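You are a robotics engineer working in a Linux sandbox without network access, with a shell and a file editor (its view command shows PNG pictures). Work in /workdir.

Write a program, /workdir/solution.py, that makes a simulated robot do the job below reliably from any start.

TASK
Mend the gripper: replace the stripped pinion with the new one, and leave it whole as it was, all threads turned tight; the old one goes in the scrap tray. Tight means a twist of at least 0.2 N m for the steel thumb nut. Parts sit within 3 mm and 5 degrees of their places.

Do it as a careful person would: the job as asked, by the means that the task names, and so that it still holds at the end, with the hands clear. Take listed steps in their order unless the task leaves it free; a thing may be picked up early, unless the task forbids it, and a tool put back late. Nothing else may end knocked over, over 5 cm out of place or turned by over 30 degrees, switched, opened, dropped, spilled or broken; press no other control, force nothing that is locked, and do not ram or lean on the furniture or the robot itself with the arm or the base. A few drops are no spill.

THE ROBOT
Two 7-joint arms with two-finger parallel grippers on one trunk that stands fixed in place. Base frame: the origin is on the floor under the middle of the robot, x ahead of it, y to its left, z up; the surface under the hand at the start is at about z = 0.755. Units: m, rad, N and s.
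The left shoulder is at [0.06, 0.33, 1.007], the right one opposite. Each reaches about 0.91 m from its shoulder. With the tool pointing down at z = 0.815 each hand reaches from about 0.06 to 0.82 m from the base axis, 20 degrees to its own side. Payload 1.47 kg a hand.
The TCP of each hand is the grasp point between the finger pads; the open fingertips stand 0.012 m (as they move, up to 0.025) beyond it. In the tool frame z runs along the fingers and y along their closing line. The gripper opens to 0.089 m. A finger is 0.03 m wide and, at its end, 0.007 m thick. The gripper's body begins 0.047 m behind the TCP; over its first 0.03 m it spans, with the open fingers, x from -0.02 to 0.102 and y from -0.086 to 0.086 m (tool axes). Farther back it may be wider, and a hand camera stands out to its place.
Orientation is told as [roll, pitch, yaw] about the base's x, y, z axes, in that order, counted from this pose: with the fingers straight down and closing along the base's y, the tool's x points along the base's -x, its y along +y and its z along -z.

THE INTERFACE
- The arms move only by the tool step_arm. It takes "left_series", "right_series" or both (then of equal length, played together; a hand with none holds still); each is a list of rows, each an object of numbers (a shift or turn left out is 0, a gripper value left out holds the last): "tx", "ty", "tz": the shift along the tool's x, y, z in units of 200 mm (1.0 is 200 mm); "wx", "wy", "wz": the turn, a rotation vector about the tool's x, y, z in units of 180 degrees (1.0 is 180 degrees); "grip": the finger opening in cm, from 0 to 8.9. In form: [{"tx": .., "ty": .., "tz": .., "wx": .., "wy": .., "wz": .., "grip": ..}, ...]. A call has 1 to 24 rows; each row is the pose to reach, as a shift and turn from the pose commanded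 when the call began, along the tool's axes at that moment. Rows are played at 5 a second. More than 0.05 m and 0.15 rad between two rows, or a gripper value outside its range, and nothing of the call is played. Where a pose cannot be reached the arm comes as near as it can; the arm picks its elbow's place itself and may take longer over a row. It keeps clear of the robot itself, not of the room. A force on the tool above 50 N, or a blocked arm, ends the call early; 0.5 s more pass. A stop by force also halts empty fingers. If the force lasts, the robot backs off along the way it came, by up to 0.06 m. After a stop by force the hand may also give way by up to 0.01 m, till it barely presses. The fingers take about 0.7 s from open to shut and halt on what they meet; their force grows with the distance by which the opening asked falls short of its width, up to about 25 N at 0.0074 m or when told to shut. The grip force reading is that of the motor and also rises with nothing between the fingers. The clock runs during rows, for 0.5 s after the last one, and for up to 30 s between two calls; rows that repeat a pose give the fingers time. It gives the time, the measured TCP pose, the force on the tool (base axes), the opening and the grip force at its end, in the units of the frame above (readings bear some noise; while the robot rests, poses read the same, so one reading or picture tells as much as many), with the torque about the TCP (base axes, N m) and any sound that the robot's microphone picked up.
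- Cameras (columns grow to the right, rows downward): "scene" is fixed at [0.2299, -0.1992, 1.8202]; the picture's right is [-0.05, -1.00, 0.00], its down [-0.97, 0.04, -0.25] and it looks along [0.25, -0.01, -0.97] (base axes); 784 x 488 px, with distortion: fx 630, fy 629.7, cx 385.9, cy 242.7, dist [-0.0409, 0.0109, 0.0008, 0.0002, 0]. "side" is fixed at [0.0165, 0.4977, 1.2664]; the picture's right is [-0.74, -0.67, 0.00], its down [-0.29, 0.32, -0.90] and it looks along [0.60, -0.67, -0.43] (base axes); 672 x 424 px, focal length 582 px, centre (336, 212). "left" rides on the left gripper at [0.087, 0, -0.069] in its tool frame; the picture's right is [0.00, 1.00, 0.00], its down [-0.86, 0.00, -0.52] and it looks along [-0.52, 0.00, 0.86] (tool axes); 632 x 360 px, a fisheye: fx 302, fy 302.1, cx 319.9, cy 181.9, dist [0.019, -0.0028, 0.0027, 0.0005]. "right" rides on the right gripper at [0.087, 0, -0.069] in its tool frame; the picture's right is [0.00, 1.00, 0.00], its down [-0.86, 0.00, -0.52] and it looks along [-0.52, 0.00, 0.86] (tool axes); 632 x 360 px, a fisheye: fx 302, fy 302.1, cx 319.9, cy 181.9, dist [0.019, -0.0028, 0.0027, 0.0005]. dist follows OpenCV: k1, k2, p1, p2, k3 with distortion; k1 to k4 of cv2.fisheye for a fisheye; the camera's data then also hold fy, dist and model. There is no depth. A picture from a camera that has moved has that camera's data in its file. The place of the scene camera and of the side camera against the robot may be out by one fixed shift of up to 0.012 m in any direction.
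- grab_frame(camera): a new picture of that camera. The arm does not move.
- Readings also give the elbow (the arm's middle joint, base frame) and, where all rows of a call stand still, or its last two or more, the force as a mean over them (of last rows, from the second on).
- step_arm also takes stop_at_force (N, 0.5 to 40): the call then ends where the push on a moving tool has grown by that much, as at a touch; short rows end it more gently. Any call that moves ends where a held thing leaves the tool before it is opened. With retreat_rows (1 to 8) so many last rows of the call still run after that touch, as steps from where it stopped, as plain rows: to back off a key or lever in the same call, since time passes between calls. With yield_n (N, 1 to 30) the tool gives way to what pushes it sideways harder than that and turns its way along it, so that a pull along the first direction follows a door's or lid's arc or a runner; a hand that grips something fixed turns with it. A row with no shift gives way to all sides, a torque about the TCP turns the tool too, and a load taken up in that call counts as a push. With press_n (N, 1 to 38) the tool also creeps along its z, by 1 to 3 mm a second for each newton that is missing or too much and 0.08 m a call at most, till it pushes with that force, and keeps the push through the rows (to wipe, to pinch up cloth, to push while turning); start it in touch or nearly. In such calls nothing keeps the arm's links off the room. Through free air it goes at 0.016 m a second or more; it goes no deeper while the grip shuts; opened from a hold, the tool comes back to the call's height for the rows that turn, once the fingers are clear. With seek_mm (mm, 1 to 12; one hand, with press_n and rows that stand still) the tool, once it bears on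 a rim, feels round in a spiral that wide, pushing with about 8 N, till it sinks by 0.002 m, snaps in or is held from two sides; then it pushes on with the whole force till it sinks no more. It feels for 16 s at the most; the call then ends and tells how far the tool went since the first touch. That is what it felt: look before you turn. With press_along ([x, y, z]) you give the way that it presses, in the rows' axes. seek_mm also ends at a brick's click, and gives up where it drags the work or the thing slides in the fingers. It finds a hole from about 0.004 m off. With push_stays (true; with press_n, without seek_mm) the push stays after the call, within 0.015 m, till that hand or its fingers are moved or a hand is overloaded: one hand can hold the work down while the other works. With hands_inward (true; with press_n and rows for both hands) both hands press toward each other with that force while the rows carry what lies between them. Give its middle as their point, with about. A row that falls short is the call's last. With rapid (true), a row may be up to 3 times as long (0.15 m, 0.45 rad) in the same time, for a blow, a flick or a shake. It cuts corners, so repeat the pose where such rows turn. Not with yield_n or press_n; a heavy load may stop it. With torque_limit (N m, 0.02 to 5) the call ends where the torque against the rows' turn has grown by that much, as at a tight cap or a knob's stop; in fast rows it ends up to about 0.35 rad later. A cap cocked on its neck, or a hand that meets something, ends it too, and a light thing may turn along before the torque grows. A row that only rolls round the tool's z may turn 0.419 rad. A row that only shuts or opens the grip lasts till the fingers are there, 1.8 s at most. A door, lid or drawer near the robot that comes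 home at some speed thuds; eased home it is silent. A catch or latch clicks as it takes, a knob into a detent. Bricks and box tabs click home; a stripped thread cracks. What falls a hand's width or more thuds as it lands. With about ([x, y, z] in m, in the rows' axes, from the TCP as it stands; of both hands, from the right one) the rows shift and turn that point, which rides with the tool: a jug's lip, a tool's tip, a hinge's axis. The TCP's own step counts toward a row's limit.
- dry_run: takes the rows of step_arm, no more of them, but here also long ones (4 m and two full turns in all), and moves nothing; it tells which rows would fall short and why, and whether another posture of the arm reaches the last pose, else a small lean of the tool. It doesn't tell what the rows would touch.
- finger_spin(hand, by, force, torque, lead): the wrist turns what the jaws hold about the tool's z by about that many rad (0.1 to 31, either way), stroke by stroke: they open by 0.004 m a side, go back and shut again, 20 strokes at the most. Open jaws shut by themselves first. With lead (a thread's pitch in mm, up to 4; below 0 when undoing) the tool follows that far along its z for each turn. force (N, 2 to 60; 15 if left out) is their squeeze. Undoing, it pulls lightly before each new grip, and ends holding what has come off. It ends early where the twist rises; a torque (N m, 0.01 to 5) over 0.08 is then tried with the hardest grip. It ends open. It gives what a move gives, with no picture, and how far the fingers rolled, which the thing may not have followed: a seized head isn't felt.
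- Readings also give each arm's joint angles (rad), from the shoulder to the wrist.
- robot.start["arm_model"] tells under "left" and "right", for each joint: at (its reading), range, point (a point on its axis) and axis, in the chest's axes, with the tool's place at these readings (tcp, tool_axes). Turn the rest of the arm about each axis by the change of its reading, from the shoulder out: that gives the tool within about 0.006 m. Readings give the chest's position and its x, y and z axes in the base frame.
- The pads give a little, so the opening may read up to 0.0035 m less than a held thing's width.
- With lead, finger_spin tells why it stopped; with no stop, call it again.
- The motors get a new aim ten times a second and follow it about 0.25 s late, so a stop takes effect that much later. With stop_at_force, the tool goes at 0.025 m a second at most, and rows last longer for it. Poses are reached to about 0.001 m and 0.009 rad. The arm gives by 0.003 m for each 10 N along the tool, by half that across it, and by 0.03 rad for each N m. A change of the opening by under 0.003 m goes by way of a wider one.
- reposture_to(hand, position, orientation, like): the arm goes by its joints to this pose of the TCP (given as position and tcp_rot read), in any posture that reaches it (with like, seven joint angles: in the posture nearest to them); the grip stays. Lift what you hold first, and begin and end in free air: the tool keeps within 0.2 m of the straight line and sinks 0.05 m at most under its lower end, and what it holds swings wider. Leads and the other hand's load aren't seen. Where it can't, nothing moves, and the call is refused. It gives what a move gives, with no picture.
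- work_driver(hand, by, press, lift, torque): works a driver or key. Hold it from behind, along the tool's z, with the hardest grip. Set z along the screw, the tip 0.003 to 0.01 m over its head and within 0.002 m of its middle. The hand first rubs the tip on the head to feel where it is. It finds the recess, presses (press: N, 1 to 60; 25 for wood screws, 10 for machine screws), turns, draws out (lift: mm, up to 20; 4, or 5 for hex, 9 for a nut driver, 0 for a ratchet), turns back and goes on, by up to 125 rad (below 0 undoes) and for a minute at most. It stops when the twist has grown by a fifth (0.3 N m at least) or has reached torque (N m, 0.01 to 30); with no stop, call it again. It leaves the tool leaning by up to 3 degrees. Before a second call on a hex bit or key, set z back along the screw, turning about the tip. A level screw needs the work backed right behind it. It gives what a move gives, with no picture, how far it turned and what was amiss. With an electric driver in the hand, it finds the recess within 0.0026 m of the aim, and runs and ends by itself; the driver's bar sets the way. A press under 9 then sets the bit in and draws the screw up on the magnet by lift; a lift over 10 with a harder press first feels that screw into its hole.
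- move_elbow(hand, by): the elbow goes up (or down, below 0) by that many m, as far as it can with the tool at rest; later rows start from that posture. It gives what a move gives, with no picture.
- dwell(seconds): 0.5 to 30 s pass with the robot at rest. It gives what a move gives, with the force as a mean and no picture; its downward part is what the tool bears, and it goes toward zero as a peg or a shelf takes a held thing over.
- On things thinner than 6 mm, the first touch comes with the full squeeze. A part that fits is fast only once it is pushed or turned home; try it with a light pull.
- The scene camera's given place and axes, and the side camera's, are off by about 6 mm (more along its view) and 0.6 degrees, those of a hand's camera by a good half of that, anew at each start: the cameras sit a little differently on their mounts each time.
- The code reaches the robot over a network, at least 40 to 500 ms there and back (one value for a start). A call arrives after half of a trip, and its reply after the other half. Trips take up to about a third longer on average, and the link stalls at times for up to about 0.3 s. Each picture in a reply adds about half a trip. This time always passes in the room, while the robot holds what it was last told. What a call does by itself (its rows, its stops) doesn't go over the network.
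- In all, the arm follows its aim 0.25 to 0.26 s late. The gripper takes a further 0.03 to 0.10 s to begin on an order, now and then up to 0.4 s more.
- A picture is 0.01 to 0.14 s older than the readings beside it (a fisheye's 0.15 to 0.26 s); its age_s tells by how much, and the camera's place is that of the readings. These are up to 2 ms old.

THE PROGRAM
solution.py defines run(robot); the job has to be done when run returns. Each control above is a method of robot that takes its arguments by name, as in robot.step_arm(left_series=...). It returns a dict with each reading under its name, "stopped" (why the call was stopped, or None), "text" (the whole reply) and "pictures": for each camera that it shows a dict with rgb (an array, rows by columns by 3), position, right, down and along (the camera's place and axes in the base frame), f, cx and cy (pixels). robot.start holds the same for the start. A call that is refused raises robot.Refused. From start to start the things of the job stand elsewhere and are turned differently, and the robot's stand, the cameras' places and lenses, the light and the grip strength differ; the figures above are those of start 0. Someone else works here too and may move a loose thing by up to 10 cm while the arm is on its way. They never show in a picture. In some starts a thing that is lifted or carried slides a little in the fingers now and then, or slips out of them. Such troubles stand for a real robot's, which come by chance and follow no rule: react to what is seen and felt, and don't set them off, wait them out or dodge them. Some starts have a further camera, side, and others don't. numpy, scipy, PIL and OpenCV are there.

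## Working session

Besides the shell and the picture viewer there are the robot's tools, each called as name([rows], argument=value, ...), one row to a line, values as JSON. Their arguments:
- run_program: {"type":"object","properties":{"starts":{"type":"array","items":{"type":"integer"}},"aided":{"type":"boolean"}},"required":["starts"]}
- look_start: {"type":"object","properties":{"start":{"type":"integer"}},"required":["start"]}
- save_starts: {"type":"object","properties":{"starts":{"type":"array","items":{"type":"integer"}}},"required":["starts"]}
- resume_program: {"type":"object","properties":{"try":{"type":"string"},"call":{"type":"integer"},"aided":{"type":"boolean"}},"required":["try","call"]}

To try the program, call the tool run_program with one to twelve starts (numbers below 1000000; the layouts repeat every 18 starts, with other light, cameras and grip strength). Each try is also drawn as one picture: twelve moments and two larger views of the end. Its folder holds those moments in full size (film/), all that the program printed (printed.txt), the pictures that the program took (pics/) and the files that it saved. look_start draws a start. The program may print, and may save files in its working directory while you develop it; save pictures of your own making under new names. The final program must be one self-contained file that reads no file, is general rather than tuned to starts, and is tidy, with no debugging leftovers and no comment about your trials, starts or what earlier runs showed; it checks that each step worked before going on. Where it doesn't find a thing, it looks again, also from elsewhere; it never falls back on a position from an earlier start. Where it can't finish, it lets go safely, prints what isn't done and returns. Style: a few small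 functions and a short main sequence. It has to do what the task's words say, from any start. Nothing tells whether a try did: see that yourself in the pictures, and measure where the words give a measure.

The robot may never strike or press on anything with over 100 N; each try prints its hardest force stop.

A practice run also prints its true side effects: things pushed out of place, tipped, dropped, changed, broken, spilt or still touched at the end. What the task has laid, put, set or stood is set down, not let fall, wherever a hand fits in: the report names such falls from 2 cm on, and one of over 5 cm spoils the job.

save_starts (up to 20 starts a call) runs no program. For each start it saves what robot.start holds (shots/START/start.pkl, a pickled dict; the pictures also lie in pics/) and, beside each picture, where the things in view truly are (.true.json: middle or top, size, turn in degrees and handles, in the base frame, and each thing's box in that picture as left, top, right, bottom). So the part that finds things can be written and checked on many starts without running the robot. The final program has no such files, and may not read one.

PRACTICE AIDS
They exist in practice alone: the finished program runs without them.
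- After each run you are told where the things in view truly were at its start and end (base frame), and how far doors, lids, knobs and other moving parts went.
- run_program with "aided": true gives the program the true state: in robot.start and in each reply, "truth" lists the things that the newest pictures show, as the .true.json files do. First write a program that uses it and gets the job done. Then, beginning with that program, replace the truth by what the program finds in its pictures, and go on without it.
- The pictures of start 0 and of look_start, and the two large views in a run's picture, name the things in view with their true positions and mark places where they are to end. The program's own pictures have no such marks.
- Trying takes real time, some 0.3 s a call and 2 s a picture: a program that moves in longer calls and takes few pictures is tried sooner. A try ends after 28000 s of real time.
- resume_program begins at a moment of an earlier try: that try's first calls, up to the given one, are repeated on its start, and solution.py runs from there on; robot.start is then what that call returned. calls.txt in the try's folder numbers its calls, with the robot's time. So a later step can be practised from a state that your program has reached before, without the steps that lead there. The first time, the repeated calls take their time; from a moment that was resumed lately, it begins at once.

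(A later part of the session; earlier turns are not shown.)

```bash
cd /workdir && cp dev/prog.py solution.py && wc -l dev/prog.py && sed -n 1,420p dev/prog.py
```

```text
1167 dev/prog.py
"""Mends the gripper on the bench: takes it apart, scraps the stripped pinion, and builds it up with the new one.

Lengths are in metres, angles in radians. A part's place is the middle of its underside.
A hand's heading is the direction from its fingers to its camera.
"""
from collections import namedtuple
from contextlib import suppress
from dataclasses import dataclass
from functools import cached_property
from itertools import product, repeat

import cv2
import numpy as np
from scipy import ndimage, optimize
from scipy.spatial.transform import Rotation

UP = np.array([0.0, 0.0, 1.0])
LEFT = np.pi / 2


class Trouble(Exception):
    """A step that did not work."""


def wrap(angle, period=2 * np.pi):
    return (angle + period / 2) % period - period / 2


def apart(first, second):
    """The distance between places, seen from above."""
    return np.linalg.norm(first[..., :2] - second[..., :2], axis=-1)


def towards(heading):
    return np.array([np.cos(heading), np.sin(heading), 0.0])


def grid(middle, cells, step):
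    x, y = np.mgrid[-cells:cells + 1, -cells:cells + 1] * step
    return middle + np.dstack([x, y, 0 * x])


# The parts

Edge = namedtuple("Edge", "level points normals dark_inside")
Drum = namedtuple("Drum", "low high radius teeth", defaults=[0])


def circle(level, radius, middle=0.0, dark_inside=False):
    normals = np.exp(2j * np.pi * np.arange(48) / 48)
    return Edge(level, middle + radius * normals, normals, dark_inside)


def polygon(level, corners, dark_inside=False):
    sides, count = np.roll(corners, -1) - corners, 2 + 64 // len(corners)
    points = corners[:, None] + np.outer(sides, np.arange(0.5, count) / count)
    return Edge(level, points.ravel(), np.repeat(-1j * sides / np.abs(sides), count), dark_inside)


def rectangle(level, length, width, dark_inside=False):
    return polygon(level, (length * np.array([1, -1, -1, 1]) + 1j * width * np.array([1, 1, -1, -1])) / 2, dark_inside)


def teeth(level, count, root, tip):
    return polygon(level, np.outer(np.exp(2j * np.pi * np.arange(count) / count), [np.conj(root), tip, root]).ravel())


@dataclass(eq=False)
class Kind:
    size: tuple      # length, width and height
    grip: float      # width between the fingers
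    hold: float      # height of the TCP over the underside
    seat: float      # height over the table when it is fitted
    entry: float     # height over the table of the tip of its shaft or stud
    symmetry: float  # the turn after which it looks the same; 0 if it is round
    clear: float     # the score of a clear sighting
    edges: list      # what is seen from above; the first two also show between the fingers
    drums: list      # its round shape: first what the fingers take, last the bore
    rests: tuple     # the tilts in degrees at which it can rest by itself


STUD, PITCH, THREAD = 0.052, 0.001, 0.006
NUT = Kind((0.026, 0.026, 0.014), 0.0258, 0.028, 0.107, 0.120, 0, 0.75,
           [circle(0.014, 0.0033, dark_inside=True), circle(0.014, 0.0129)],
           [Drum(0.005, 0.014, 0.0129), Drum(0, 0.005, 0.007), Drum(0, 0.014, 0.0033)], (0, 90, 180))
BRIDGE = Kind((0.132, 0.028, 0.009), 0.0278, 0.0268, 0.098, 0.120, np.pi, 0.5,
              [circle(0.009, 0.0046), rectangle(0.009, 0.132, 0.028),
               circle(0.009, 0.0036, STUD), circle(0.009, 0.0036, -STUD)],
              [Drum(0, 0.009, 0.018)], (0,))
SLEEVE = Kind((0.0165, 0.0165, 0.013), 0.0165, 0.0272, 0.084, 0.107, 0, 0.75,
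              [circle(0.013, 0.0044, dark_inside=True), circle(0.013, 0.00835)],
              [Drum(0, 0.013, 0.00835), Drum(0, 0.013, 0.0044)], (0, 90))
PINION = Kind((0.036, 0.036, 0.024), 0.0195, 0.038, 0.060, 0.107, np.pi / 2, 0.48,
              [rectangle(0.024, 0.0086, 0.0086, dark_inside=True), circle(0.024, 0.0088),
               teeth(0.010, 16, 0.0135 + 0.0022j, 0.018)],
              [Drum(0.010, 0.024, 0.0092), Drum(0, 0.010, 0.018, 0.0045), Drum(0, 0.024, 0.0048)], (0, 90, 120, 180))
TRAY, TRAY_FLOOR = (0.13, 0.11, 0.028), 0.004
# The gripper's base plate, housing, racks, shaft, studs, jaws and flange:
# how far behind the shaft, how far to either side of it, and the size.
BODY = [(0.017, 0, (0.174, 0.128, 0.008)), (0, 0, (0.136, 0.076, 0.06)), (-0.0225, 0, (0.128, 0.015, 0.07)),
        (0.0225, 0, (0.128, 0.015, 0.07)), (0, 0, (0.009, 0.009, 0.107)), (0, STUD, (0.012, 0.012, 0.12)),
        (-0.038, 0.031, (0.016, 0.016, 0.07)), (-0.076, 0.029, (0.02, 0.076, 0.052)),
        (0.048, 0, (0.044, 0.022, 0.06)), (0.063, 0, (0.074, 0.01, 0.078))]


@dataclass(eq=False)
class Part:
    name: str
    kind: Kind
    home: np.ndarray
    place: np.ndarray
    yaw: float
    where: str = "seat"         # "seat", "table", "hand", "astray" (about its place, in any pose) or "lost"
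    offset: np.ndarray = None   # its place in the tool's axes while it is held
    turn: float = 0.0           # its yaw against the hand's heading while it is held


# Seeing

Sighting = namedtuple("Sighting", "place yaw score")
Pose = namedtuple("Pose", "centre axis yaw score")  # the yaw is the way that the axis leans


def best(sightings):
    return max(sightings, key=lambda seen: seen.score)


class View:
    """A picture and its camera; `mount` corrects the camera's given place and axes."""

    def __init__(self, picture, mount=(0.0,) * 6):
        given = np.column_stack([picture[axis] for axis in ("right", "down", "along")])
        self.picture = picture
        self.position = picture["position"] + given @ mount[:3]
        self.axes = given @ Rotation.from_rotvec(mount[3:]).as_matrix()

    def project(self, points):
        lens = self.picture
        x, y, z = np.moveaxis((points - self.position) @ self.axes, -1, 0)
        k = lens.get("dist", np.zeros(5))
        if lens.get("model") == "fisheye":
            angle = np.arctan2(np.hypot(x, y), z)
            spot = (x + 1j * y) / (np.hypot(x, y) + 1e-12) * angle * np.polyval([*k[3::-1], 1], angle ** 2)
        else:
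            spot = (x + 1j * y) / np.maximum(z, 1e-3)
            spot = spot * np.polyval([k[1], k[0], 1], np.abs(spot) ** 2)
        return np.stack([lens["cx"] + lens["f"] * spot.real, lens["cy"] + lens.get("fy", lens["f"]) * spot.imag], -1)

    @cached_property
    def colours(self):
        """The picture in log colours, with the usual grey at 0."""
        colours = np.log(self.picture["rgb"].astype(np.float32) + 12)
        return colours - np.median(colours[colours.mean(-1) >= colours.mean()], axis=0)

    def sample(self, points):
        return cv2.remap(self.colours, self.project(points).astype(np.float32), None, cv2.INTER_CUBIC, borderValue=(-2,) * 3)

    def plan(self, middle, cells, step):
        """The level plane through `middle` as seen from above: rows along x, columns along y."""
        return self.sample(grid(middle, cells, step))


def blue(plan):
    return np.clip((plan[..., 2] - plan[..., 0] - 0.1) / 0.2, 0, 1)


def orange(plan):
    return np.clip((plan[..., 0] - plan[..., 2] - 0.8) / 0.3, 0, 1)


def correlate(image, kernel):
    return cv2.filter2D(image.astype(np.float32), -1, kernel.astype(np.float32), borderType=cv2.BORDER_CONSTANT)


def outside(offsets, yaw, size):
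    """How far offsets from the middle of a rectangle lie outside it."""
    turned = offsets @ [1, 1j, 0] * np.exp(-1j * yaw)
    return np.maximum(np.abs(turned.real) - size[0] / 2, np.abs(turned.imag) - size[1] / 2)


def find_patch(view, colour, size, near, reach, step=0.003):
    """The rectangle that is best filled with a colour, with none of it in a band around."""
    cells, top = int((reach + size[0]) / step), near + size[2] * UP
    filled, places = colour(view.plan(top, cells, step)), grid(near, cells, step)

    def at_yaw(yaw):
        distance = outside(grid(0, int(0.9 * size[0] / step), step), yaw, size)
        inner, band = distance < 0, (distance > 0.004) & (distance < 0.016)
        scores = correlate(filled, inner / inner.sum() - band / band.sum()) * (apart(places, near) < reach)
        return Sighting(places[scores > scores.max() - 0.003].mean(0), yaw, scores.max())

    return best(map(at_yaw, np.radians(np.arange(0, 180, 5))))


def slope_field(plan, step):
    """Slopes of the red light as complex numbers, scaled so that faint and strong edges count alike."""
    along_x, along_y = np.gradient(ndimage.gaussian_filter(plan[..., 0], 0.0004 / step), 1000 * step)
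    slope = along_x + 1j * along_y
    return slope / np.sqrt(ndimage.gaussian_filter(np.abs(slope) ** 2, 0.001 / step) + 0.03 ** 2)


def agreement(field, edge, yaw, step):
    """For each cell, how well the slopes around it follow an edge."""
    points, normals = np.exp(1j * yaw) * edge.points / step, np.exp(1j * yaw) * edge.normals
    if not edge.dark_inside:
        field, normals = field ** 2, normals ** 2
    half = int(np.abs(points).max()) + 2
    cells = np.arange(-half, half + 1)[:, None]
    kernel = np.maximum(1 - np.abs(cells - points.real), 0) * normals @ np.maximum(1 - np.abs(cells - points.imag), 0).T
    return (correlate(field.real, kernel.real) + correlate(field.imag, kernel.imag)) / len(points)


def find_edges(view, edges, near, reach, yaws=(0.0,), allowed=None):
    """Where, within reach and at about one of the yaws, the picture best shows these edges."""
    step = 0.0005 if reach < 0.03 else 0.001
    cells = int((reach + max(np.abs(edge.points).max() for edge in edges)) / step) + 6
    fields = {level: slope_field(view.plan(near + level * UP, cells, step), step) for level in {e.level for e in edges}}
    places = grid(near, cells, step)
    possible = (apart(places, near) <= reach) & (allowed(places) if allowed else True)
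    scores = np.array([sum(agreement(fields[edge.level], edge, yaw, step) for edge in edges) for yaw in yaws])
    index, row, column = np.unravel_index(np.where(possible, scores, -9).argmax(), scores.shape)
    units = np.array([1, 1, 0.03 if len(yaws) > 1 else 0])

    def misfit(change):
        x, y, yaw = [row, column, yaws[index]] + units * change
        total = 0
        for edge in edges:
            points, normals = x + 1j * y + np.exp(1j * yaw) * edge.points / step, np.exp(1j * yaw) * edge.normals
            across = ndimage.map_coordinates(fields[edge.level], [points.real, points.imag], order=1) / normals
            total -= (across if edge.dark_inside else across ** 2).real.mean()
        return total / len(edges)

    options = {"initial_simplex": np.eye(4, 3, -1), "xatol": 0.03}
    fit = optimize.minimize(misfit, np.zeros(3), method="Nelder-Mead", options=options)
    return Sighting(places[row, column] + step * fit.x * [1, 1, 0], yaws[index] + units[2] * fit.x[2], -fit.fun)


def find_height(view, edges, foot, heights, yaws):
    """Find edges that are known to lie straight above or below `foot`."""
    seen = best(find_edges(view, edges, foot + height * UP, 0.002, yaws) for height in heights)
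    ray = seen.place + edges[0].level * UP - view.position
    return seen._replace(place=seen.place + ray * ((foot - seen.place)[:2] @ ray[:2]) / (ray[:2] @ ray[:2]))


def outline(kind, axes, eye):
    """The edges that an eye sees of a round part with its centre at 0, cast onto the level of that centre."""
    half, sight, curves = kind.size[2] / 2, axes.T @ eye / np.linalg.norm(eye), []
    for low, high, radius, depth in kind.drums:
        turns = np.linspace(0, 2 * np.pi, 97 if depth else int(5000 * radius))
        rim = (radius - depth * np.minimum(np.abs(wrap(turns, np.pi / 8)) / 0.14, 1)) * np.exp(1j * turns)
        rim = np.column_stack([rim.real, rim.imag, 0 * turns])
        facing = np.cross(np.diff(rim, axis=0), UP) @ sight > 0
        curves += [rim + low * UP, rim + high * UP]
        curves += [foot + np.outer(np.arange(low, high + 1e-6, 0.001), UP) for foot in rim[:-1][facing != np.roll(facing, 1)]]
    ends = np.hstack([[curve[:-1], curve[1:]] for curve in curves])
    rays = ends.mean(0)[:, None] + np.outer(np.geomspace(0.001, 0.03, 10), sight)
    hidden = np.any([(apart(rays, 0 * UP) < radius - depth / 2 - 0.0002) & (low < rays[..., 2]) & (rays[..., 2] < high)
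                     for low, high, radius, depth in kind.drums], axis=(0, 2))
    ends = (ends[:, ~hidden] - half * UP) @ axes.T
    first, last = (ends - (eye - ends) * ends[..., 2:] / (eye[2] - ends[..., 2:])) @ [1, 1j, 0]
    return Edge(0, (first + last) / 2, 1j * (last - first) / np.sqrt(np.abs(last - first) + 1e-9), False)


def match_outline(views, kind, tilt, yaws, centres, weights):
    """Which of a grid of centres, and which way of leaning by a tilt, best explain the pictures of a round part."""
    middle, step, poses = centres.mean((0, 1)), apart(centres[0, 0], centres[0, 1]), []
    fields = [slope_field(view.sample(centres), step) for view in views]
    for yaw, spin in product(yaws, np.pi / 32 * np.arange(4 if kind is PINION else 1)):
        axes = Rotation.from_euler("ZYZ", [yaw, tilt, spin]).as_matrix()
        edges = [outline(kind, axes, view.position - middle) for view in views]
        scores = weights * sum(agreement(field, edge, 0, step) * len(edge.points) for field, edge in zip(fields, edges))
        length = sum(np.sum(np.abs(edge.normals) ** 2) for edge in edges)
        poses.append(Pose(centres.reshape(-1, 3)[scores.argmax()], axes[:, 2], yaw, scores.max() / length))
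    return best(poses)


def find_outline(views, kind, tilt, centres, weights):
    """Match a round part's outline roughly, then finely."""
    yaws = np.linspace(0, 2 * np.pi, 1 + int(29 * np.sin(tilt)), endpoint=False)
    rough = match_outline(views, kind, tilt, yaws, centres, weights)
    weight, centres = weights.flat[apart(centres, rough.centre).argmin()], grid(rough.centre, 56, 0.0005)
    return match_outline(views, kind, tilt, rough.yaw + np.radians([-6, 0, 6]), centres, weight * (apart(centres, rough.centre) < 0.003))


MAP_CELLS, MAP_STEP = 110, 0.004


def steepness(plan):
    return np.linalg.norm([ndimage.gaussian_gradient_magnitude(plan[..., k], 0.8) for k in range(3)], axis=0)


def grow(mask, by):
    return ndimage.distance_transform_edt(~mask) * MAP_STEP <= by


def bare_table(view, middle):
    """The cells of the map that show wide, plain and grey ground coming close to its middle."""
    plan = view.plan(middle, MAP_CELLS, MAP_STEP)
    marked = (steepness(plan) > 0.043) | (plan.mean(-1) < -1) | (np.ptp(plan, axis=-1) > 0.4)
    areas, _ = ndimage.label(~grow(marked, 0.018))
    close = np.unique(areas[apart(grid(middle, MAP_CELLS, MAP_STEP), middle) < 0.19])
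    return grow(np.isin(areas, [k for k in close if k and np.sum(areas == k) * MAP_STEP ** 2 > 0.005]), 0.022)


# Moving

WRIST_RANGE, MOST_LEAN = np.radians([158, 68])
ARM, WRIST = 0.695, 0.2    # from the shoulder to the wrist at the most, and from there to the TCP
TIP, WIDE = 0.0246, 0.088  # how far the fingers reach beyond the TCP, and their widest opening


def tool_axes(heading, lean=0.0):
    """The axes of a tool that points down, or leans from there with its camera's side up."""
    return Rotation.from_euler("ZXY", [heading, np.pi, lean]).as_matrix()


class Hand:
    """One arm, with the closing line of its fingers level."""

    def __init__(self, robot, side):
        self.robot, self.side, self.sign = robot, side, 1 if side == "left" else -1
        self.shoulder = np.add(robot.start["arm_model"][side]["point"][0], robot.start["chest position"])
        self.mount, self.lean = np.zeros(6), 0.0
        self.adopt(robot.start)

    def read(self, name):
        return np.array(self.reading[f"{self.side}_{name}"], float)

    @property
    def position(self):
        return self.read("position")

    @property
    def axes(self):
        return Rotation.from_euler("xyz", self.read("tcp_rot")).as_matrix() @ tool_axes(np.pi)

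    def azimuth(self, place):
        return np.arctan2(place[1] - self.shoulder[1], place[0] - self.shoulder[0])

    def within_reach(self, place):
        """The nearest place on its level that is neither too far from the shoulder nor too close to it."""
        distance, reach = apart(place, self.shoulder), np.sqrt(ARM ** 2 - (place[2] + WRIST - self.shoulder[2]) ** 2)
        return place + (place - self.shoulder) * [1, 1, 0] * (np.clip(distance, 0.26, reach) / distance - 1)

    def reaches(self, place):
        return apart(place, self.within_reach(place)) < 0.001

    def view(self):
        return View(self.robot.grab_frame(camera=self.side)["pictures"][self.side], self.mount)

    def adopt(self, reading):
        """Take the measured pose as the one that the next rows count from."""
        self.reading = reading
        self.aim, self.aim_axes = self.position, self.axes
        rough = self.azimuth(self.aim) + self.sign * self.read("joint angles")[6]
        self.heading = rough + wrap(np.arctan2(self.aim_axes[0, 1], -self.aim_axes[1, 1]) - rough)

    def step(self, rows, **options):
        self.reading = self.robot.step_arm(**{f"{self.side}_series": rows}, **options)
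        return self.reading["stopped"] or ""

    def play(self, poses, grip=None, **options):
        """Go through poses (x, y, z, heading); tells whether nothing stopped the hand."""
        for first in range(0, len(poses), 22):
            rows = []
            for pose in poses[first:first + 22]:
                shift = self.aim_axes.T @ (pose[:3] - self.aim) / 0.2
                turn = Rotation.from_matrix(self.aim_axes.T @ tool_axes(pose[3], self.lean)).as_rotvec() / np.pi
                rows.append(dict(zip(("tx", "ty", "tz", "wx", "wy", "wz"), [*shift.tolist(), *turn.tolist()])))
            if grip is not None:
                rows[0]["grip"] = 100 * grip
            stopped = self.step(rows, **options)
            if "row's line" in stopped:
                self.aim = self.aim + (self.position - self.aim) * UP
            elif stopped or "press_n" in options:
                self.adopt(self.reading)
            else:
                self.aim, self.heading, self.aim_axes = pose[:3], pose[3], tool_axes(pose[3], self.lean)
            if stopped:
                return False
        return True

    def line(self, place, heading=None, stride=0.04, via=()):
        poses = [np.r_[self.aim, self.heading]]
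        for end in (*via, np.r_[place, self.heading if heading is None else heading]):
            change = end - poses[-1]
            count = 1 + int(max(np.linalg.norm(change[:3]) / stride, abs(change[3]) / 0.13))
            poses.extend(np.linspace(poses[-1], end, count + 1)[1:])
        return [*poses[1:], end]

    def move(self, place, heading=None, grip=None, via=()):
        if not self.play(self.line(place, heading, via=via), grip):
            raise Trouble(f"the {self.side} hand was {self.reading['stopped']}")
        if np.linalg.norm(self.position - place) > 0.015:
            self.adopt(self.reading)
            raise Trouble(f"the {self.side} hand fell short")

    def settle(self, place, heading=None):
        """Move, and take out the play of the joints."""
        self.move(place, heading)
        for _ in range(6):
            error = place - self.position
            if np.linalg.norm(error * [1, 1, 0.6]) < 0.0007:
                break
            self.move(self.aim + 0.7 * error)

    def feel(self, height, force, stride=0.004):
        """Go straight up or down to a height; tells whether something stopped the hand on the way."""
        return not self.play(self.line(self.aim + (height - self.position[2]) * UP, stride=stride), stop_at_force=force)

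    def grip(self, opening):
        self.step([{"grip": 100 * min(opening, WIDE)}])

    def roll(self, angle, grip, pitch=0.0, stride=0.39, **options):
        """Set the grip, then turn the heading, following a thread; tells whether nothing stopped the hand."""
        rise, shares = pitch * angle / (2 * np.pi), np.linspace(0, 1, 2 + int(abs(angle) / stride))[1:]
        rows = [{"wz": float(-angle * share / np.pi), "tz": float(-rise * share / 0.2)} for share in shares]
        if self.step([{"grip": 100 * grip}, *rows], **options):
            self.adopt(self.reading)
            return False
```

```bash
cd /workdir && sed -n 420,820p dev/prog.py
```

```text
            return False
        self.aim, self.heading = self.aim + rise * UP, self.heading + angle
        self.aim_axes = self.aim_axes @ Rotation.from_euler("z", -angle).as_matrix()
        return True

    def tilt(self, lean):
        """Lean the tool about its closing line."""
        if lean != self.lean:
            turns = np.linspace(0, lean - self.lean, 2 + int(abs(lean - self.lean) / 0.12))[1:]
            stopped = self.step([{"wy": float(turn / np.pi)} for turn in (*turns, turns[-1])])
            self.adopt(self.reading)
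            self.lean = np.arcsin(self.axes[2, 0])
            if stopped or abs(lean - self.lean) > 0.1:
                raise Trouble(f"the {self.side} hand could not lean")
            self.lean = lean

    def swing(self, place, heading):
        """Go by the joints, through free air, to a posture with the elbow up."""
        azimuth = self.azimuth(place)
        like = np.array([-self.sign * azimuth, 0.3, 0, 1.6, 0, 1.3, self.sign * (heading - azimuth)])
        self.adopt(self.robot.reposture_to(hand=self.side, position=place.tolist(), like=like.tolist(),
                                           orientation=[0, 0, float(wrap(heading - np.pi))]))

    def park(self):
        self.swing(self.shoulder + [0.24, self.sign * 0.22, 0.143], self.sign * 1.5)


# The work place

TRAVEL, OVERVIEW = 0.178, 0.285  # heights of the TCP over the table
GAP = 0.013                      # by how much the open fingers are wider than a part


def block(place, yaw, size):
    """Points that fill a box."""
    along, across, up = np.meshgrid(*(np.linspace(0, side, 2 + int(side / 0.004)) for side in size))
    level = (along - size[0] / 2 + 1j * (across - size[1] / 2)).ravel() * np.exp(1j * yaw)
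    return place + np.column_stack([level.real, level.imag, up.ravel()])


def hand_points(opening):
    """Points on the fingers, under the palm and the camera, and on the back of the hand, in the tool's axes."""
    fingers = [(x, side * (opening / 2 + y), z) for x in (-0.015, 0, 0.015) for side in (-1, 1)
               for y, z in ((0, TIP), (0.008, TIP), (0.015, 0.01), (0.028, -0.02))]
    palm, camera = block(-0.047 * UP, 0, (0.07, 0.14, 0)), block(np.array([0.07, 0, -0.047]), 0, (0.07, 0.05, 0))
    back = list(product([-0.055], np.linspace(-0.07, 0.07, 8), np.linspace(-0.33, -0.08, 14)))
    return np.vstack([fingers, palm, camera, back])


class Bench:
    """The hands, and what is known of the things on the table."""

    def __init__(self, robot):
        self.robot = robot
        self.hands = [Hand(robot, "left"), Hand(robot, "right")]  # the one nearer to the gripper comes first
        self.hand = None                                          # the one that is over the table
        self.origin = np.array([0.45, 0.0, 0.755])                # the point of the table under the shaft
        self.yaw = LEFT                                           # the way of the bridge
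        self.tray = self.bare = self.headroom = None
        self.parts = []
        self.earlier = []                                         # maps of the edges that belong here

    def at(self, behind, left, up=0.0):
        level = (left - 1j * behind) * np.exp(1j * self.yaw)
        return self.origin + [level.real, level.imag, up]

    def over(self, place, up):
        return np.r_[place[:2], self.origin[2] + up]

    def in_tray(self, places, margin=-0.003):
        return outside(places - self.tray.place, self.tray.yaw, TRAY) < margin

    def boxes(self, but=None):
        """The gripper, the tray's floor and walls, and the parts at rest, each as its place, yaw and size."""
        for behind, left, size in BODY:
            yield from ((self.at(behind, side), self.yaw, size) for side in {left, -left})
        yield self.tray.place, self.tray.yaw, (*TRAY[:2], TRAY_FLOOR)
        for wall in range(4):
            yaw, length, width = self.tray.yaw + wall * LEFT, TRAY[wall % 2], TRAY[1 - wall % 2]
            yield self.tray.place + towards(yaw) * (length / 2 - 0.002), yaw, (0.004, width, TRAY[2])
        yield from ((p.place, p.yaw, p.kind.size) for p in self.parts if p.where in ("seat", "table") and p is not but)

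    def room(self, points, but=None):
        """How far points are from the known things; below 0 inside one."""
        return np.min([np.maximum(outside(points - place, yaw, size), points[..., 2] - place[2] - size[2])
                       for place, yaw, size in self.boxes(but)], axis=0)

    def ground(self, places, margin, but=None):
        """How high over the table the known things stand within a margin of places."""
        return np.max([(outside(places - place, yaw, size) < margin) * (place[2] + size[2] - self.origin[2])
                       for place, yaw, size in self.boxes(but)], axis=0)

    def from_tall(self, places):
        """How far places are from the ground that tall things stand on; below 0 on it."""
        cells = np.moveaxis((places - self.origin)[..., :2], -1, 0) / MAP_STEP + MAP_CELLS
        return ndimage.map_coordinates(self.headroom, cells, order=1, mode="nearest")

    def lowest(self, points, poses):
        """For each pose, the least height at which points that ride with the tool pass over all that is known."""
        places = np.array([pose[:3] + points @ tool_axes(pose[3]).T for pose in poses])
        ground = np.maximum(self.ground(places, 0.012), TRAY[2] + 0.015 * self.in_tray(places, 0.02)) + 0.008
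        return poses[:, 2] + (self.origin[2] + ground - places[..., 2]).max(axis=1)

    def clearance(self, part, place, heading, lean=0.0):
        """The room that the open hand has around a part."""
        points = place + part.kind.hold * UP + hand_points(part.kind.grip + GAP) @ tool_axes(heading, lean).T
        return min(self.room(points, but=part).min(), self.from_tall(points).min() + 0.02)

    def best_heading(self, part):
        """The heading that gives the hand the most room at a loose part."""
        turns = np.arange(-24, 25)
        headings = part.yaw + np.pi * turns if part.kind is BRIDGE else np.radians(15) * turns
        headings = headings[np.abs(headings - self.hand.azimuth(part.place)) < WRIST_RANGE]
        return max(headings, key=lambda heading: min(self.clearance(part, part.place, heading), 0.016)
                   - 0.001 * abs(heading - LEFT))

    def handy(self, part, room=0.002):
        """Whether the hand can simply take a loose part: it is within reach, and has room around it."""
        return (self.hand.reaches(part.place) and self.clearance(part, part.place, self.best_heading(part)) > 0.002
                and self.room(block(part.place, part.yaw, part.kind.size), but=part).min() > room)

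    def free_spot(self, part, hands, heading=LEFT, lean=0.0):
        """A bare spot near the gripper, away from other things and the table's front, in easy reach of the hands."""
        spots = grid(self.origin, MAP_CELLS, MAP_STEP)
        room = np.minimum(ndimage.distance_transform_edt(self.bare) * MAP_STEP, self.room(spots, but=part))
        length, width = part.kind.size[:2]
        room = ndimage.minimum_filter1d(room, 1 + int((length - width) / MAP_STEP), axis=1) - width / 2
        cost = 2 * apart(spots, part.home) - 12 * np.minimum(room, 0.03)
        cost += 4 * np.maximum(self.origin[0] - 0.03 - spots[..., 0], 0)
        for hand in hands:
            cost += 5 * np.maximum(np.abs(apart(spots, hand.shoulder) - 0.47) - 0.12, 0)
        for end in (part.home, part.place, *((spots + hand.shoulder) / 2 for hand in hands)):
            cost += 12 * np.maximum(0.1 - self.from_tall(np.linspace(spots, end, 8)).min(axis=0), 0)
        for spot in spots[room > 0.02][np.argsort(cost[room > 0.02])][::3]:
            if all(hand.reaches(spot) for hand in hands) and self.clearance(part, spot, heading, lean) > 0.02:
                return spot
        raise Trouble(f"there is no free spot for the {part.name}")


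def rise(bench):
    """Go straight up, then point the tool down."""
    hand = bench.hand
    if hand.aim[2] < bench.origin[2] + TRAVEL - 0.002:
        hand.move(bench.over(hand.aim, TRAVEL))
    if hand.lean:
        hand.move(hand.within_reach(hand.aim))
        hand.tilt(0.0)


def travel(bench, place, heading, grip=None, height=TRAVEL):
    """Go up, then across to above a place, or as near to it as the arm and the wrist allow."""
    hand = bench.hand
    goal = hand.within_reach(bench.over(place, height))
    rise(bench)
    hand.move(goal, min(heading, hand.azimuth(goal) + WRIST_RANGE), grip)


def use(bench, hand):
    """Bring a hand over the table, afresh if its arm has wound up, and park the one that was there."""
    if hand is not bench.hand or abs(hand.read("joint angles")[2]) > 1.2:
        if bench.hand:
            travel(bench, bench.at(-0.14, 0), LEFT, height=OVERVIEW)
            bench.hand.park()
        bench.hand = hand
        hand.swing(hand.within_reach(bench.at(-0.14, 0, OVERVIEW)), LEFT)


# Getting to know the work place

BRIDGE_MIDDLE = (0.085, *BRIDGE.size[1:])  # what shows of it between the nuts
# Where to look from: how far behind the shaft, how far to its left, the height and the heading in degrees.
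OVERVIEWS = [(-0.12, -0.2, OVERVIEW, 90), (-0.14, 0, OVERVIEW, 100), (-0.04, 0.26, OVERVIEW, 90),
             (-0.06, 0.12, 0.25, 180), (0, 0, 0.245, 20)]
ALL_VIEWS = [*OVERVIEWS, (-0.02, 0, TRAVEL, 20), (0, -0.01, TRAVEL, 75), (0, 0, TRAVEL, 180)]


def views_from(bench, lookouts, opening=None):
    for behind, left, height, heading in lookouts:
        travel(bench, bench.at(behind, left), np.radians(heading), opening, height)
        yield bench.hand.view()


def first_views(bench):
    """The pictures of the start, then new ones with the arms out of the way."""
    pictures = bench.robot.start["pictures"]
    yield from (View(pictures[camera]) for camera in ("scene", "left", "right") if camera in pictures)
    for hand in bench.hands:
        hand.park()
    bench.hand = None
    yield from (View(bench.robot.grab_frame(camera=camera)["pictures"][camera]) for camera in pictures)


def find_gripper(bench):
    """Bring the nearer hand to the blue bridge, and make sure of it by the two nuts."""
    middle = bench.origin + BRIDGE.seat * UP
    for view in first_views(bench):
        seen = find_patch(view, blue, BRIDGE_MIDDLE, middle, 0.45)
        if seen.score < 0.6:
            continue
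        bench.origin, bench.yaw = bench.over(seen.place, 0), LEFT
        bench.hands.sort(key=lambda hand: apart(hand.shoulder, seen.place))
        if not bench.hand:
            bench.hands[1].park()
        use(bench, bench.hands[0])
        view, = views_from(bench, OVERVIEWS[1:2])
        seen = find_patch(view, blue, BRIDGE_MIDDLE, seen.place, 0.06)
        bench.origin, bench.yaw = bench.over(seen.place, 0), seen.yaw
        left, right = (find_edges(view, NUT.edges, bench.at(0, side, NUT.seat), 0.02) for side in (STUD, -STUD))
        if min(left.score, right.score) > 0.5 and abs(apart(left.place, right.place) - 2 * STUD) < 0.008:
            bench.origin = bench.over((left.place + right.place) / 2, 0)
            bench.yaw = np.arctan2(*(left.place - right.place)[1::-1])
            return
    raise Trouble("the gripper is not to be seen")


def measure_table(bench):
    """Feel the height of the bridge with shut fingers."""
    hand, touching = bench.hand, BRIDGE.seat + BRIDGE.size[2] + 0.0244
    travel(bench, bench.at(0, 0.02), bench.yaw, grip=0)
    hand.grip(0)
    if not hand.feel(bench.origin[2] + touching - 0.02, force=2, stride=0.002):
        raise Trouble("the bridge is not where it was seen")
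    bench.origin[2] = hand.position[2] - touching
    rise(bench)


def calibrate(bench, pictures):
    """Fit the camera's mount and the gripper's pose to the nuts in pictures taken from all sides."""
    def adopt(values):
        bench.hand.mount, bench.origin[:2], bench.yaw = values[:6], values[6:8], values[8]

    def residuals(values):
        adopt(values)
        errors = [View(picture, values[:6]).project(bench.at(0, side, NUT.seat) + top) - spot for picture, side, spot in marks]
        return np.r_[2 * np.ravel(errors), values[:3] / 0.003, values[3:6] / 0.006]

    top = NUT.size[2] * UP
    for reach in (0.016, 0.008, 0.004):
        marks = []
        for picture in pictures:
            view = View(picture, bench.hand.mount)
            for side in (STUD, -STUD):
                seen = find_edges(view, NUT.edges, bench.at(0, side, NUT.seat), reach)
                if seen.score > NUT.clear:
                    marks.append((picture, side, view.project(seen.place + top)))
        start = np.r_[bench.hand.mount, bench.origin[:2], bench.yaw]
        adopt(optimize.least_squares(residuals, start, loss="soft_l1", x_scale=0.003).x)
    if len(marks) < 6:
        raise Trouble("the nuts are not seen well enough to measure the gripper")


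def find_tray(bench, views, near, reach, least):
    seen = best(find_patch(view, orange, TRAY, near, reach, 0.004) for view in views)
    if seen.score > least:
        bench.tray = seen
    return seen.score > least


def map_table(bench, views):
    """Map the bare table; any wide thing on it that is not known counts as tall."""
    bench.bare = np.any([bare_table(view, bench.origin) for view in views], axis=0)
    spots = grid(bench.origin, MAP_CELLS, MAP_STEP)
    known = bench.room(spots) < 0.01
    behind_the_front = np.maximum.accumulate(bench.bare, axis=0)
    tall = grow(~grow(bench.bare | known | ~behind_the_front, 0.045), 0.045)
    bench.headroom = (ndimage.distance_transform_edt(~tall) - ndimage.distance_transform_edt(tall)) * MAP_STEP


def edge_maps(bench, views):
    """What each view shows of edges just over the table and the gripper, without the known loose parts."""
    spots, maps = grid(bench.origin, 2 * MAP_CELLS, MAP_STEP / 2), []
    spots = spots + (bench.ground(spots, 0.004) + 0.009)[..., None] * UP
    for view in views:
        view = View(view.picture, bench.hand.mount)
        for part in (part for part in bench.parts if part.where == "table"):
            shape = cv2.convexHull(view.project(block(part.place, part.yaw, part.kind.size)).astype(np.int32))
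            cv2.fillConvexPoly(view.colours, shape, (np.nan,) * 3)
        maps.append(np.nan_to_num(steepness(view.sample(spots))))
    return np.array(maps)


def survey(bench):
    """Find the gripper, the tray, the free table and the new pinion."""
    find_gripper(bench)
    pictures = [view.picture for view in views_from(bench, ALL_VIEWS, WIDE)]
    calibrate(bench, pictures)
    measure_table(bench)
    calibrate(bench, pictures)
    views = [View(picture, bench.hand.mount) for picture in pictures]
    if not find_tray(bench, views, bench.origin, 0.4, 0.6) and \
            not find_tray(bench, views_from(bench, OVERVIEWS), bench.origin, 0.4, 0.4):
        raise Trouble("the scrap tray is not to be seen")
    map_table(bench, views)
    for name, kind, side in (("left nut", NUT, STUD), ("right nut", NUT, -STUD), ("bridge", BRIDGE, 0),
                             ("sleeve", SLEEVE, 0), ("stripped pinion", PINION, 0), ("new pinion", PINION, 0)):
        bench.parts.append(Part(name, kind, bench.at(0, side, kind.seat), bench.at(0, side, kind.seat), bench.yaw))
    bench.parts[-1].where = "table"
    if not search(bench, bench.parts[-1], views) and not search(bench, bench.parts[-1], views_from(bench, OVERVIEWS)):
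        raise Trouble("the new pinion is not to be seen")
    bench.earlier.append(edge_maps(bench, views))


# Finding a part

def likely_yaws(part):
    if part.kind is PINION:
        return np.radians(np.arange(0, 90, 7.5))
    return part.yaw + np.radians(np.arange(-6, 7, 2)) if part.kind is BRIDGE else [0.0]


def look(bench, part, view, near, reach):
    """Look for a loose part, where nothing else is known to be."""
    kind, yaws = part.kind, likely_yaws(part)
    if kind is BRIDGE:
        patch = find_patch(view, blue, kind.size, near, reach)
        if patch.score < 0.4:
            return patch._replace(score=0)
        near, reach, yaws = patch.place, 0.012, yaws + wrap(patch.yaw - part.yaw, np.pi)

    def allowed(places):
        return (bench.ground(places, 0.35 * kind.size[1], but=part) < 0.0085) & (bench.from_tall(places) > -0.01)

    return find_edges(view, kind.edges, near, reach, yaws, allowed)


def accept(bench, part, seen):
    """Take a sighting of a loose part for true if it is clear."""
    if seen.score > part.kind.clear:
        part.place, part.yaw = bench.over(seen.place, TRAY_FLOOR * bench.in_tray(seen.place)), seen.yaw
    return seen.score > part.kind.clear


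def search(bench, part, views):
    return accept(bench, part, best(look(bench, part, view, bench.origin, 0.4) for view in views))


def find_loose(bench, part):
    """Bring the hand over a loose part, which may have moved since it was last seen; tells whether it was found."""
    for _ in range(4):
        expected = part.place
        travel(bench, expected, bench.best_heading(part), part.kind.grip + GAP)
        if not accept(bench, part, look(bench, part, bench.hand.view(), expected, 0.14)) and \
                not search(bench, part, views_from(bench, OVERVIEWS)):
            break
        if apart(part.place, expected) < 0.01:
            return True
    part.where = "lost"
    return False


def find_seated(bench, part):
    """Look for a part on its shaft or stud; tells whether it is there."""
    kind = part.kind
    travel(bench, part.home, bench.yaw, kind.grip + GAP)
    view, part.yaw = bench.hand.view(), bench.yaw
    if kind is BRIDGE and find_patch(view, blue, kind.size, part.home, 0.005).score < 0.5:
        return False
    seen = find_height(view, kind.edges, part.home, np.arange(0, kind.entry - kind.seat + 0.002, 0.003), likely_yaws(part))
    if seen.score > kind.clear:
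        height = seen.place[2] - part.home[2]
        part.where, part.place, part.yaw = "seat", part.home + height * (height > 0.004) * UP, seen.yaw
    return seen.score > kind.clear


def changes(bench):
    """The places that show the most edges where there were none before."""
    earlier = ndimage.maximum_filter(np.max(bench.earlier, axis=0), (1, 3, 3))
    fresh = np.clip((edge_maps(bench, views_from(bench, ALL_VIEWS, WIDE)) - 1.3 * earlier - 0.015) / 0.04, 0, 1)
    spots = grid(bench.origin, 2 * MAP_CELLS, MAP_STEP / 2)
    scores = np.sort(ndimage.gaussian_filter(fresh, (0, 4, 4)), axis=0)[-4:].mean(axis=0)
    scores *= (bench.from_tall(spots) > -0.04) * (1 - apart(spots, bench.origin))
    peaks = (scores == ndimage.maximum_filter(scores, 21)) & (scores > max(0.15, 0.5 * scores.max()))
    return sorted(map(Sighting, spots[peaks], repeat(0), scores[peaks]), key=lambda seen: -seen.score)[:3]


def views_round(bench, part, near):
    """Views of a place from three sides, as close as the tall things allow."""
    spots = sorted(grid(bench.over(near, TRAVEL - part.kind.hold), 10, 0.02).reshape(-1, 3), key=lambda spot: apart(spot, near))
    for heading in np.radians([20, 90, 170]):
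        travel(bench, next((spot for spot in spots if bench.clearance(part, spot, heading) > 0.02), bench.origin), heading, WIDE)
        yield bench.hand.view()


def bridge_pose(bench, bridge, views, near):
    """The bridge's pose: flat on the table, or else at the height where the views agree on its blue."""
    seen = best(look(bench, bridge, view, near, 0.08) for view in views)
    if seen.score < 1:
        trials = ([find_patch(view, blue, BRIDGE.size, near + height * UP, 0.08) for view in views]
                  for height in np.arange(-0.004, 0.13, 0.004))
        trial = min(trials, key=lambda trial: np.std([seen.place for seen in trial], axis=0).sum() - 0.01 * best(trial).score)
        seen = best(trial)._replace(place=np.mean([seen.place for seen in trial], axis=0))
    return Pose(seen.place + BRIDGE.size[2] / 2 * UP, UP, seen.yaw, seen.score)


def find_pose(bench, part, near):
    """The pose of a part that rests about a place, on the table or on the known things."""
    kind, views, poses = part.kind, list(views_round(bench, part, near)), [Pose(near, UP, 0, 0)]
    if kind is BRIDGE:
        return bridge_pose(bench, part, views, bench.over(near, 0))
    places = grid(bench.over(near, 0), 52, 0.001)
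    under, beside = (bench.ground(places, margin, but=part) for margin in (-0.002, kind.size[0] / 2))
```

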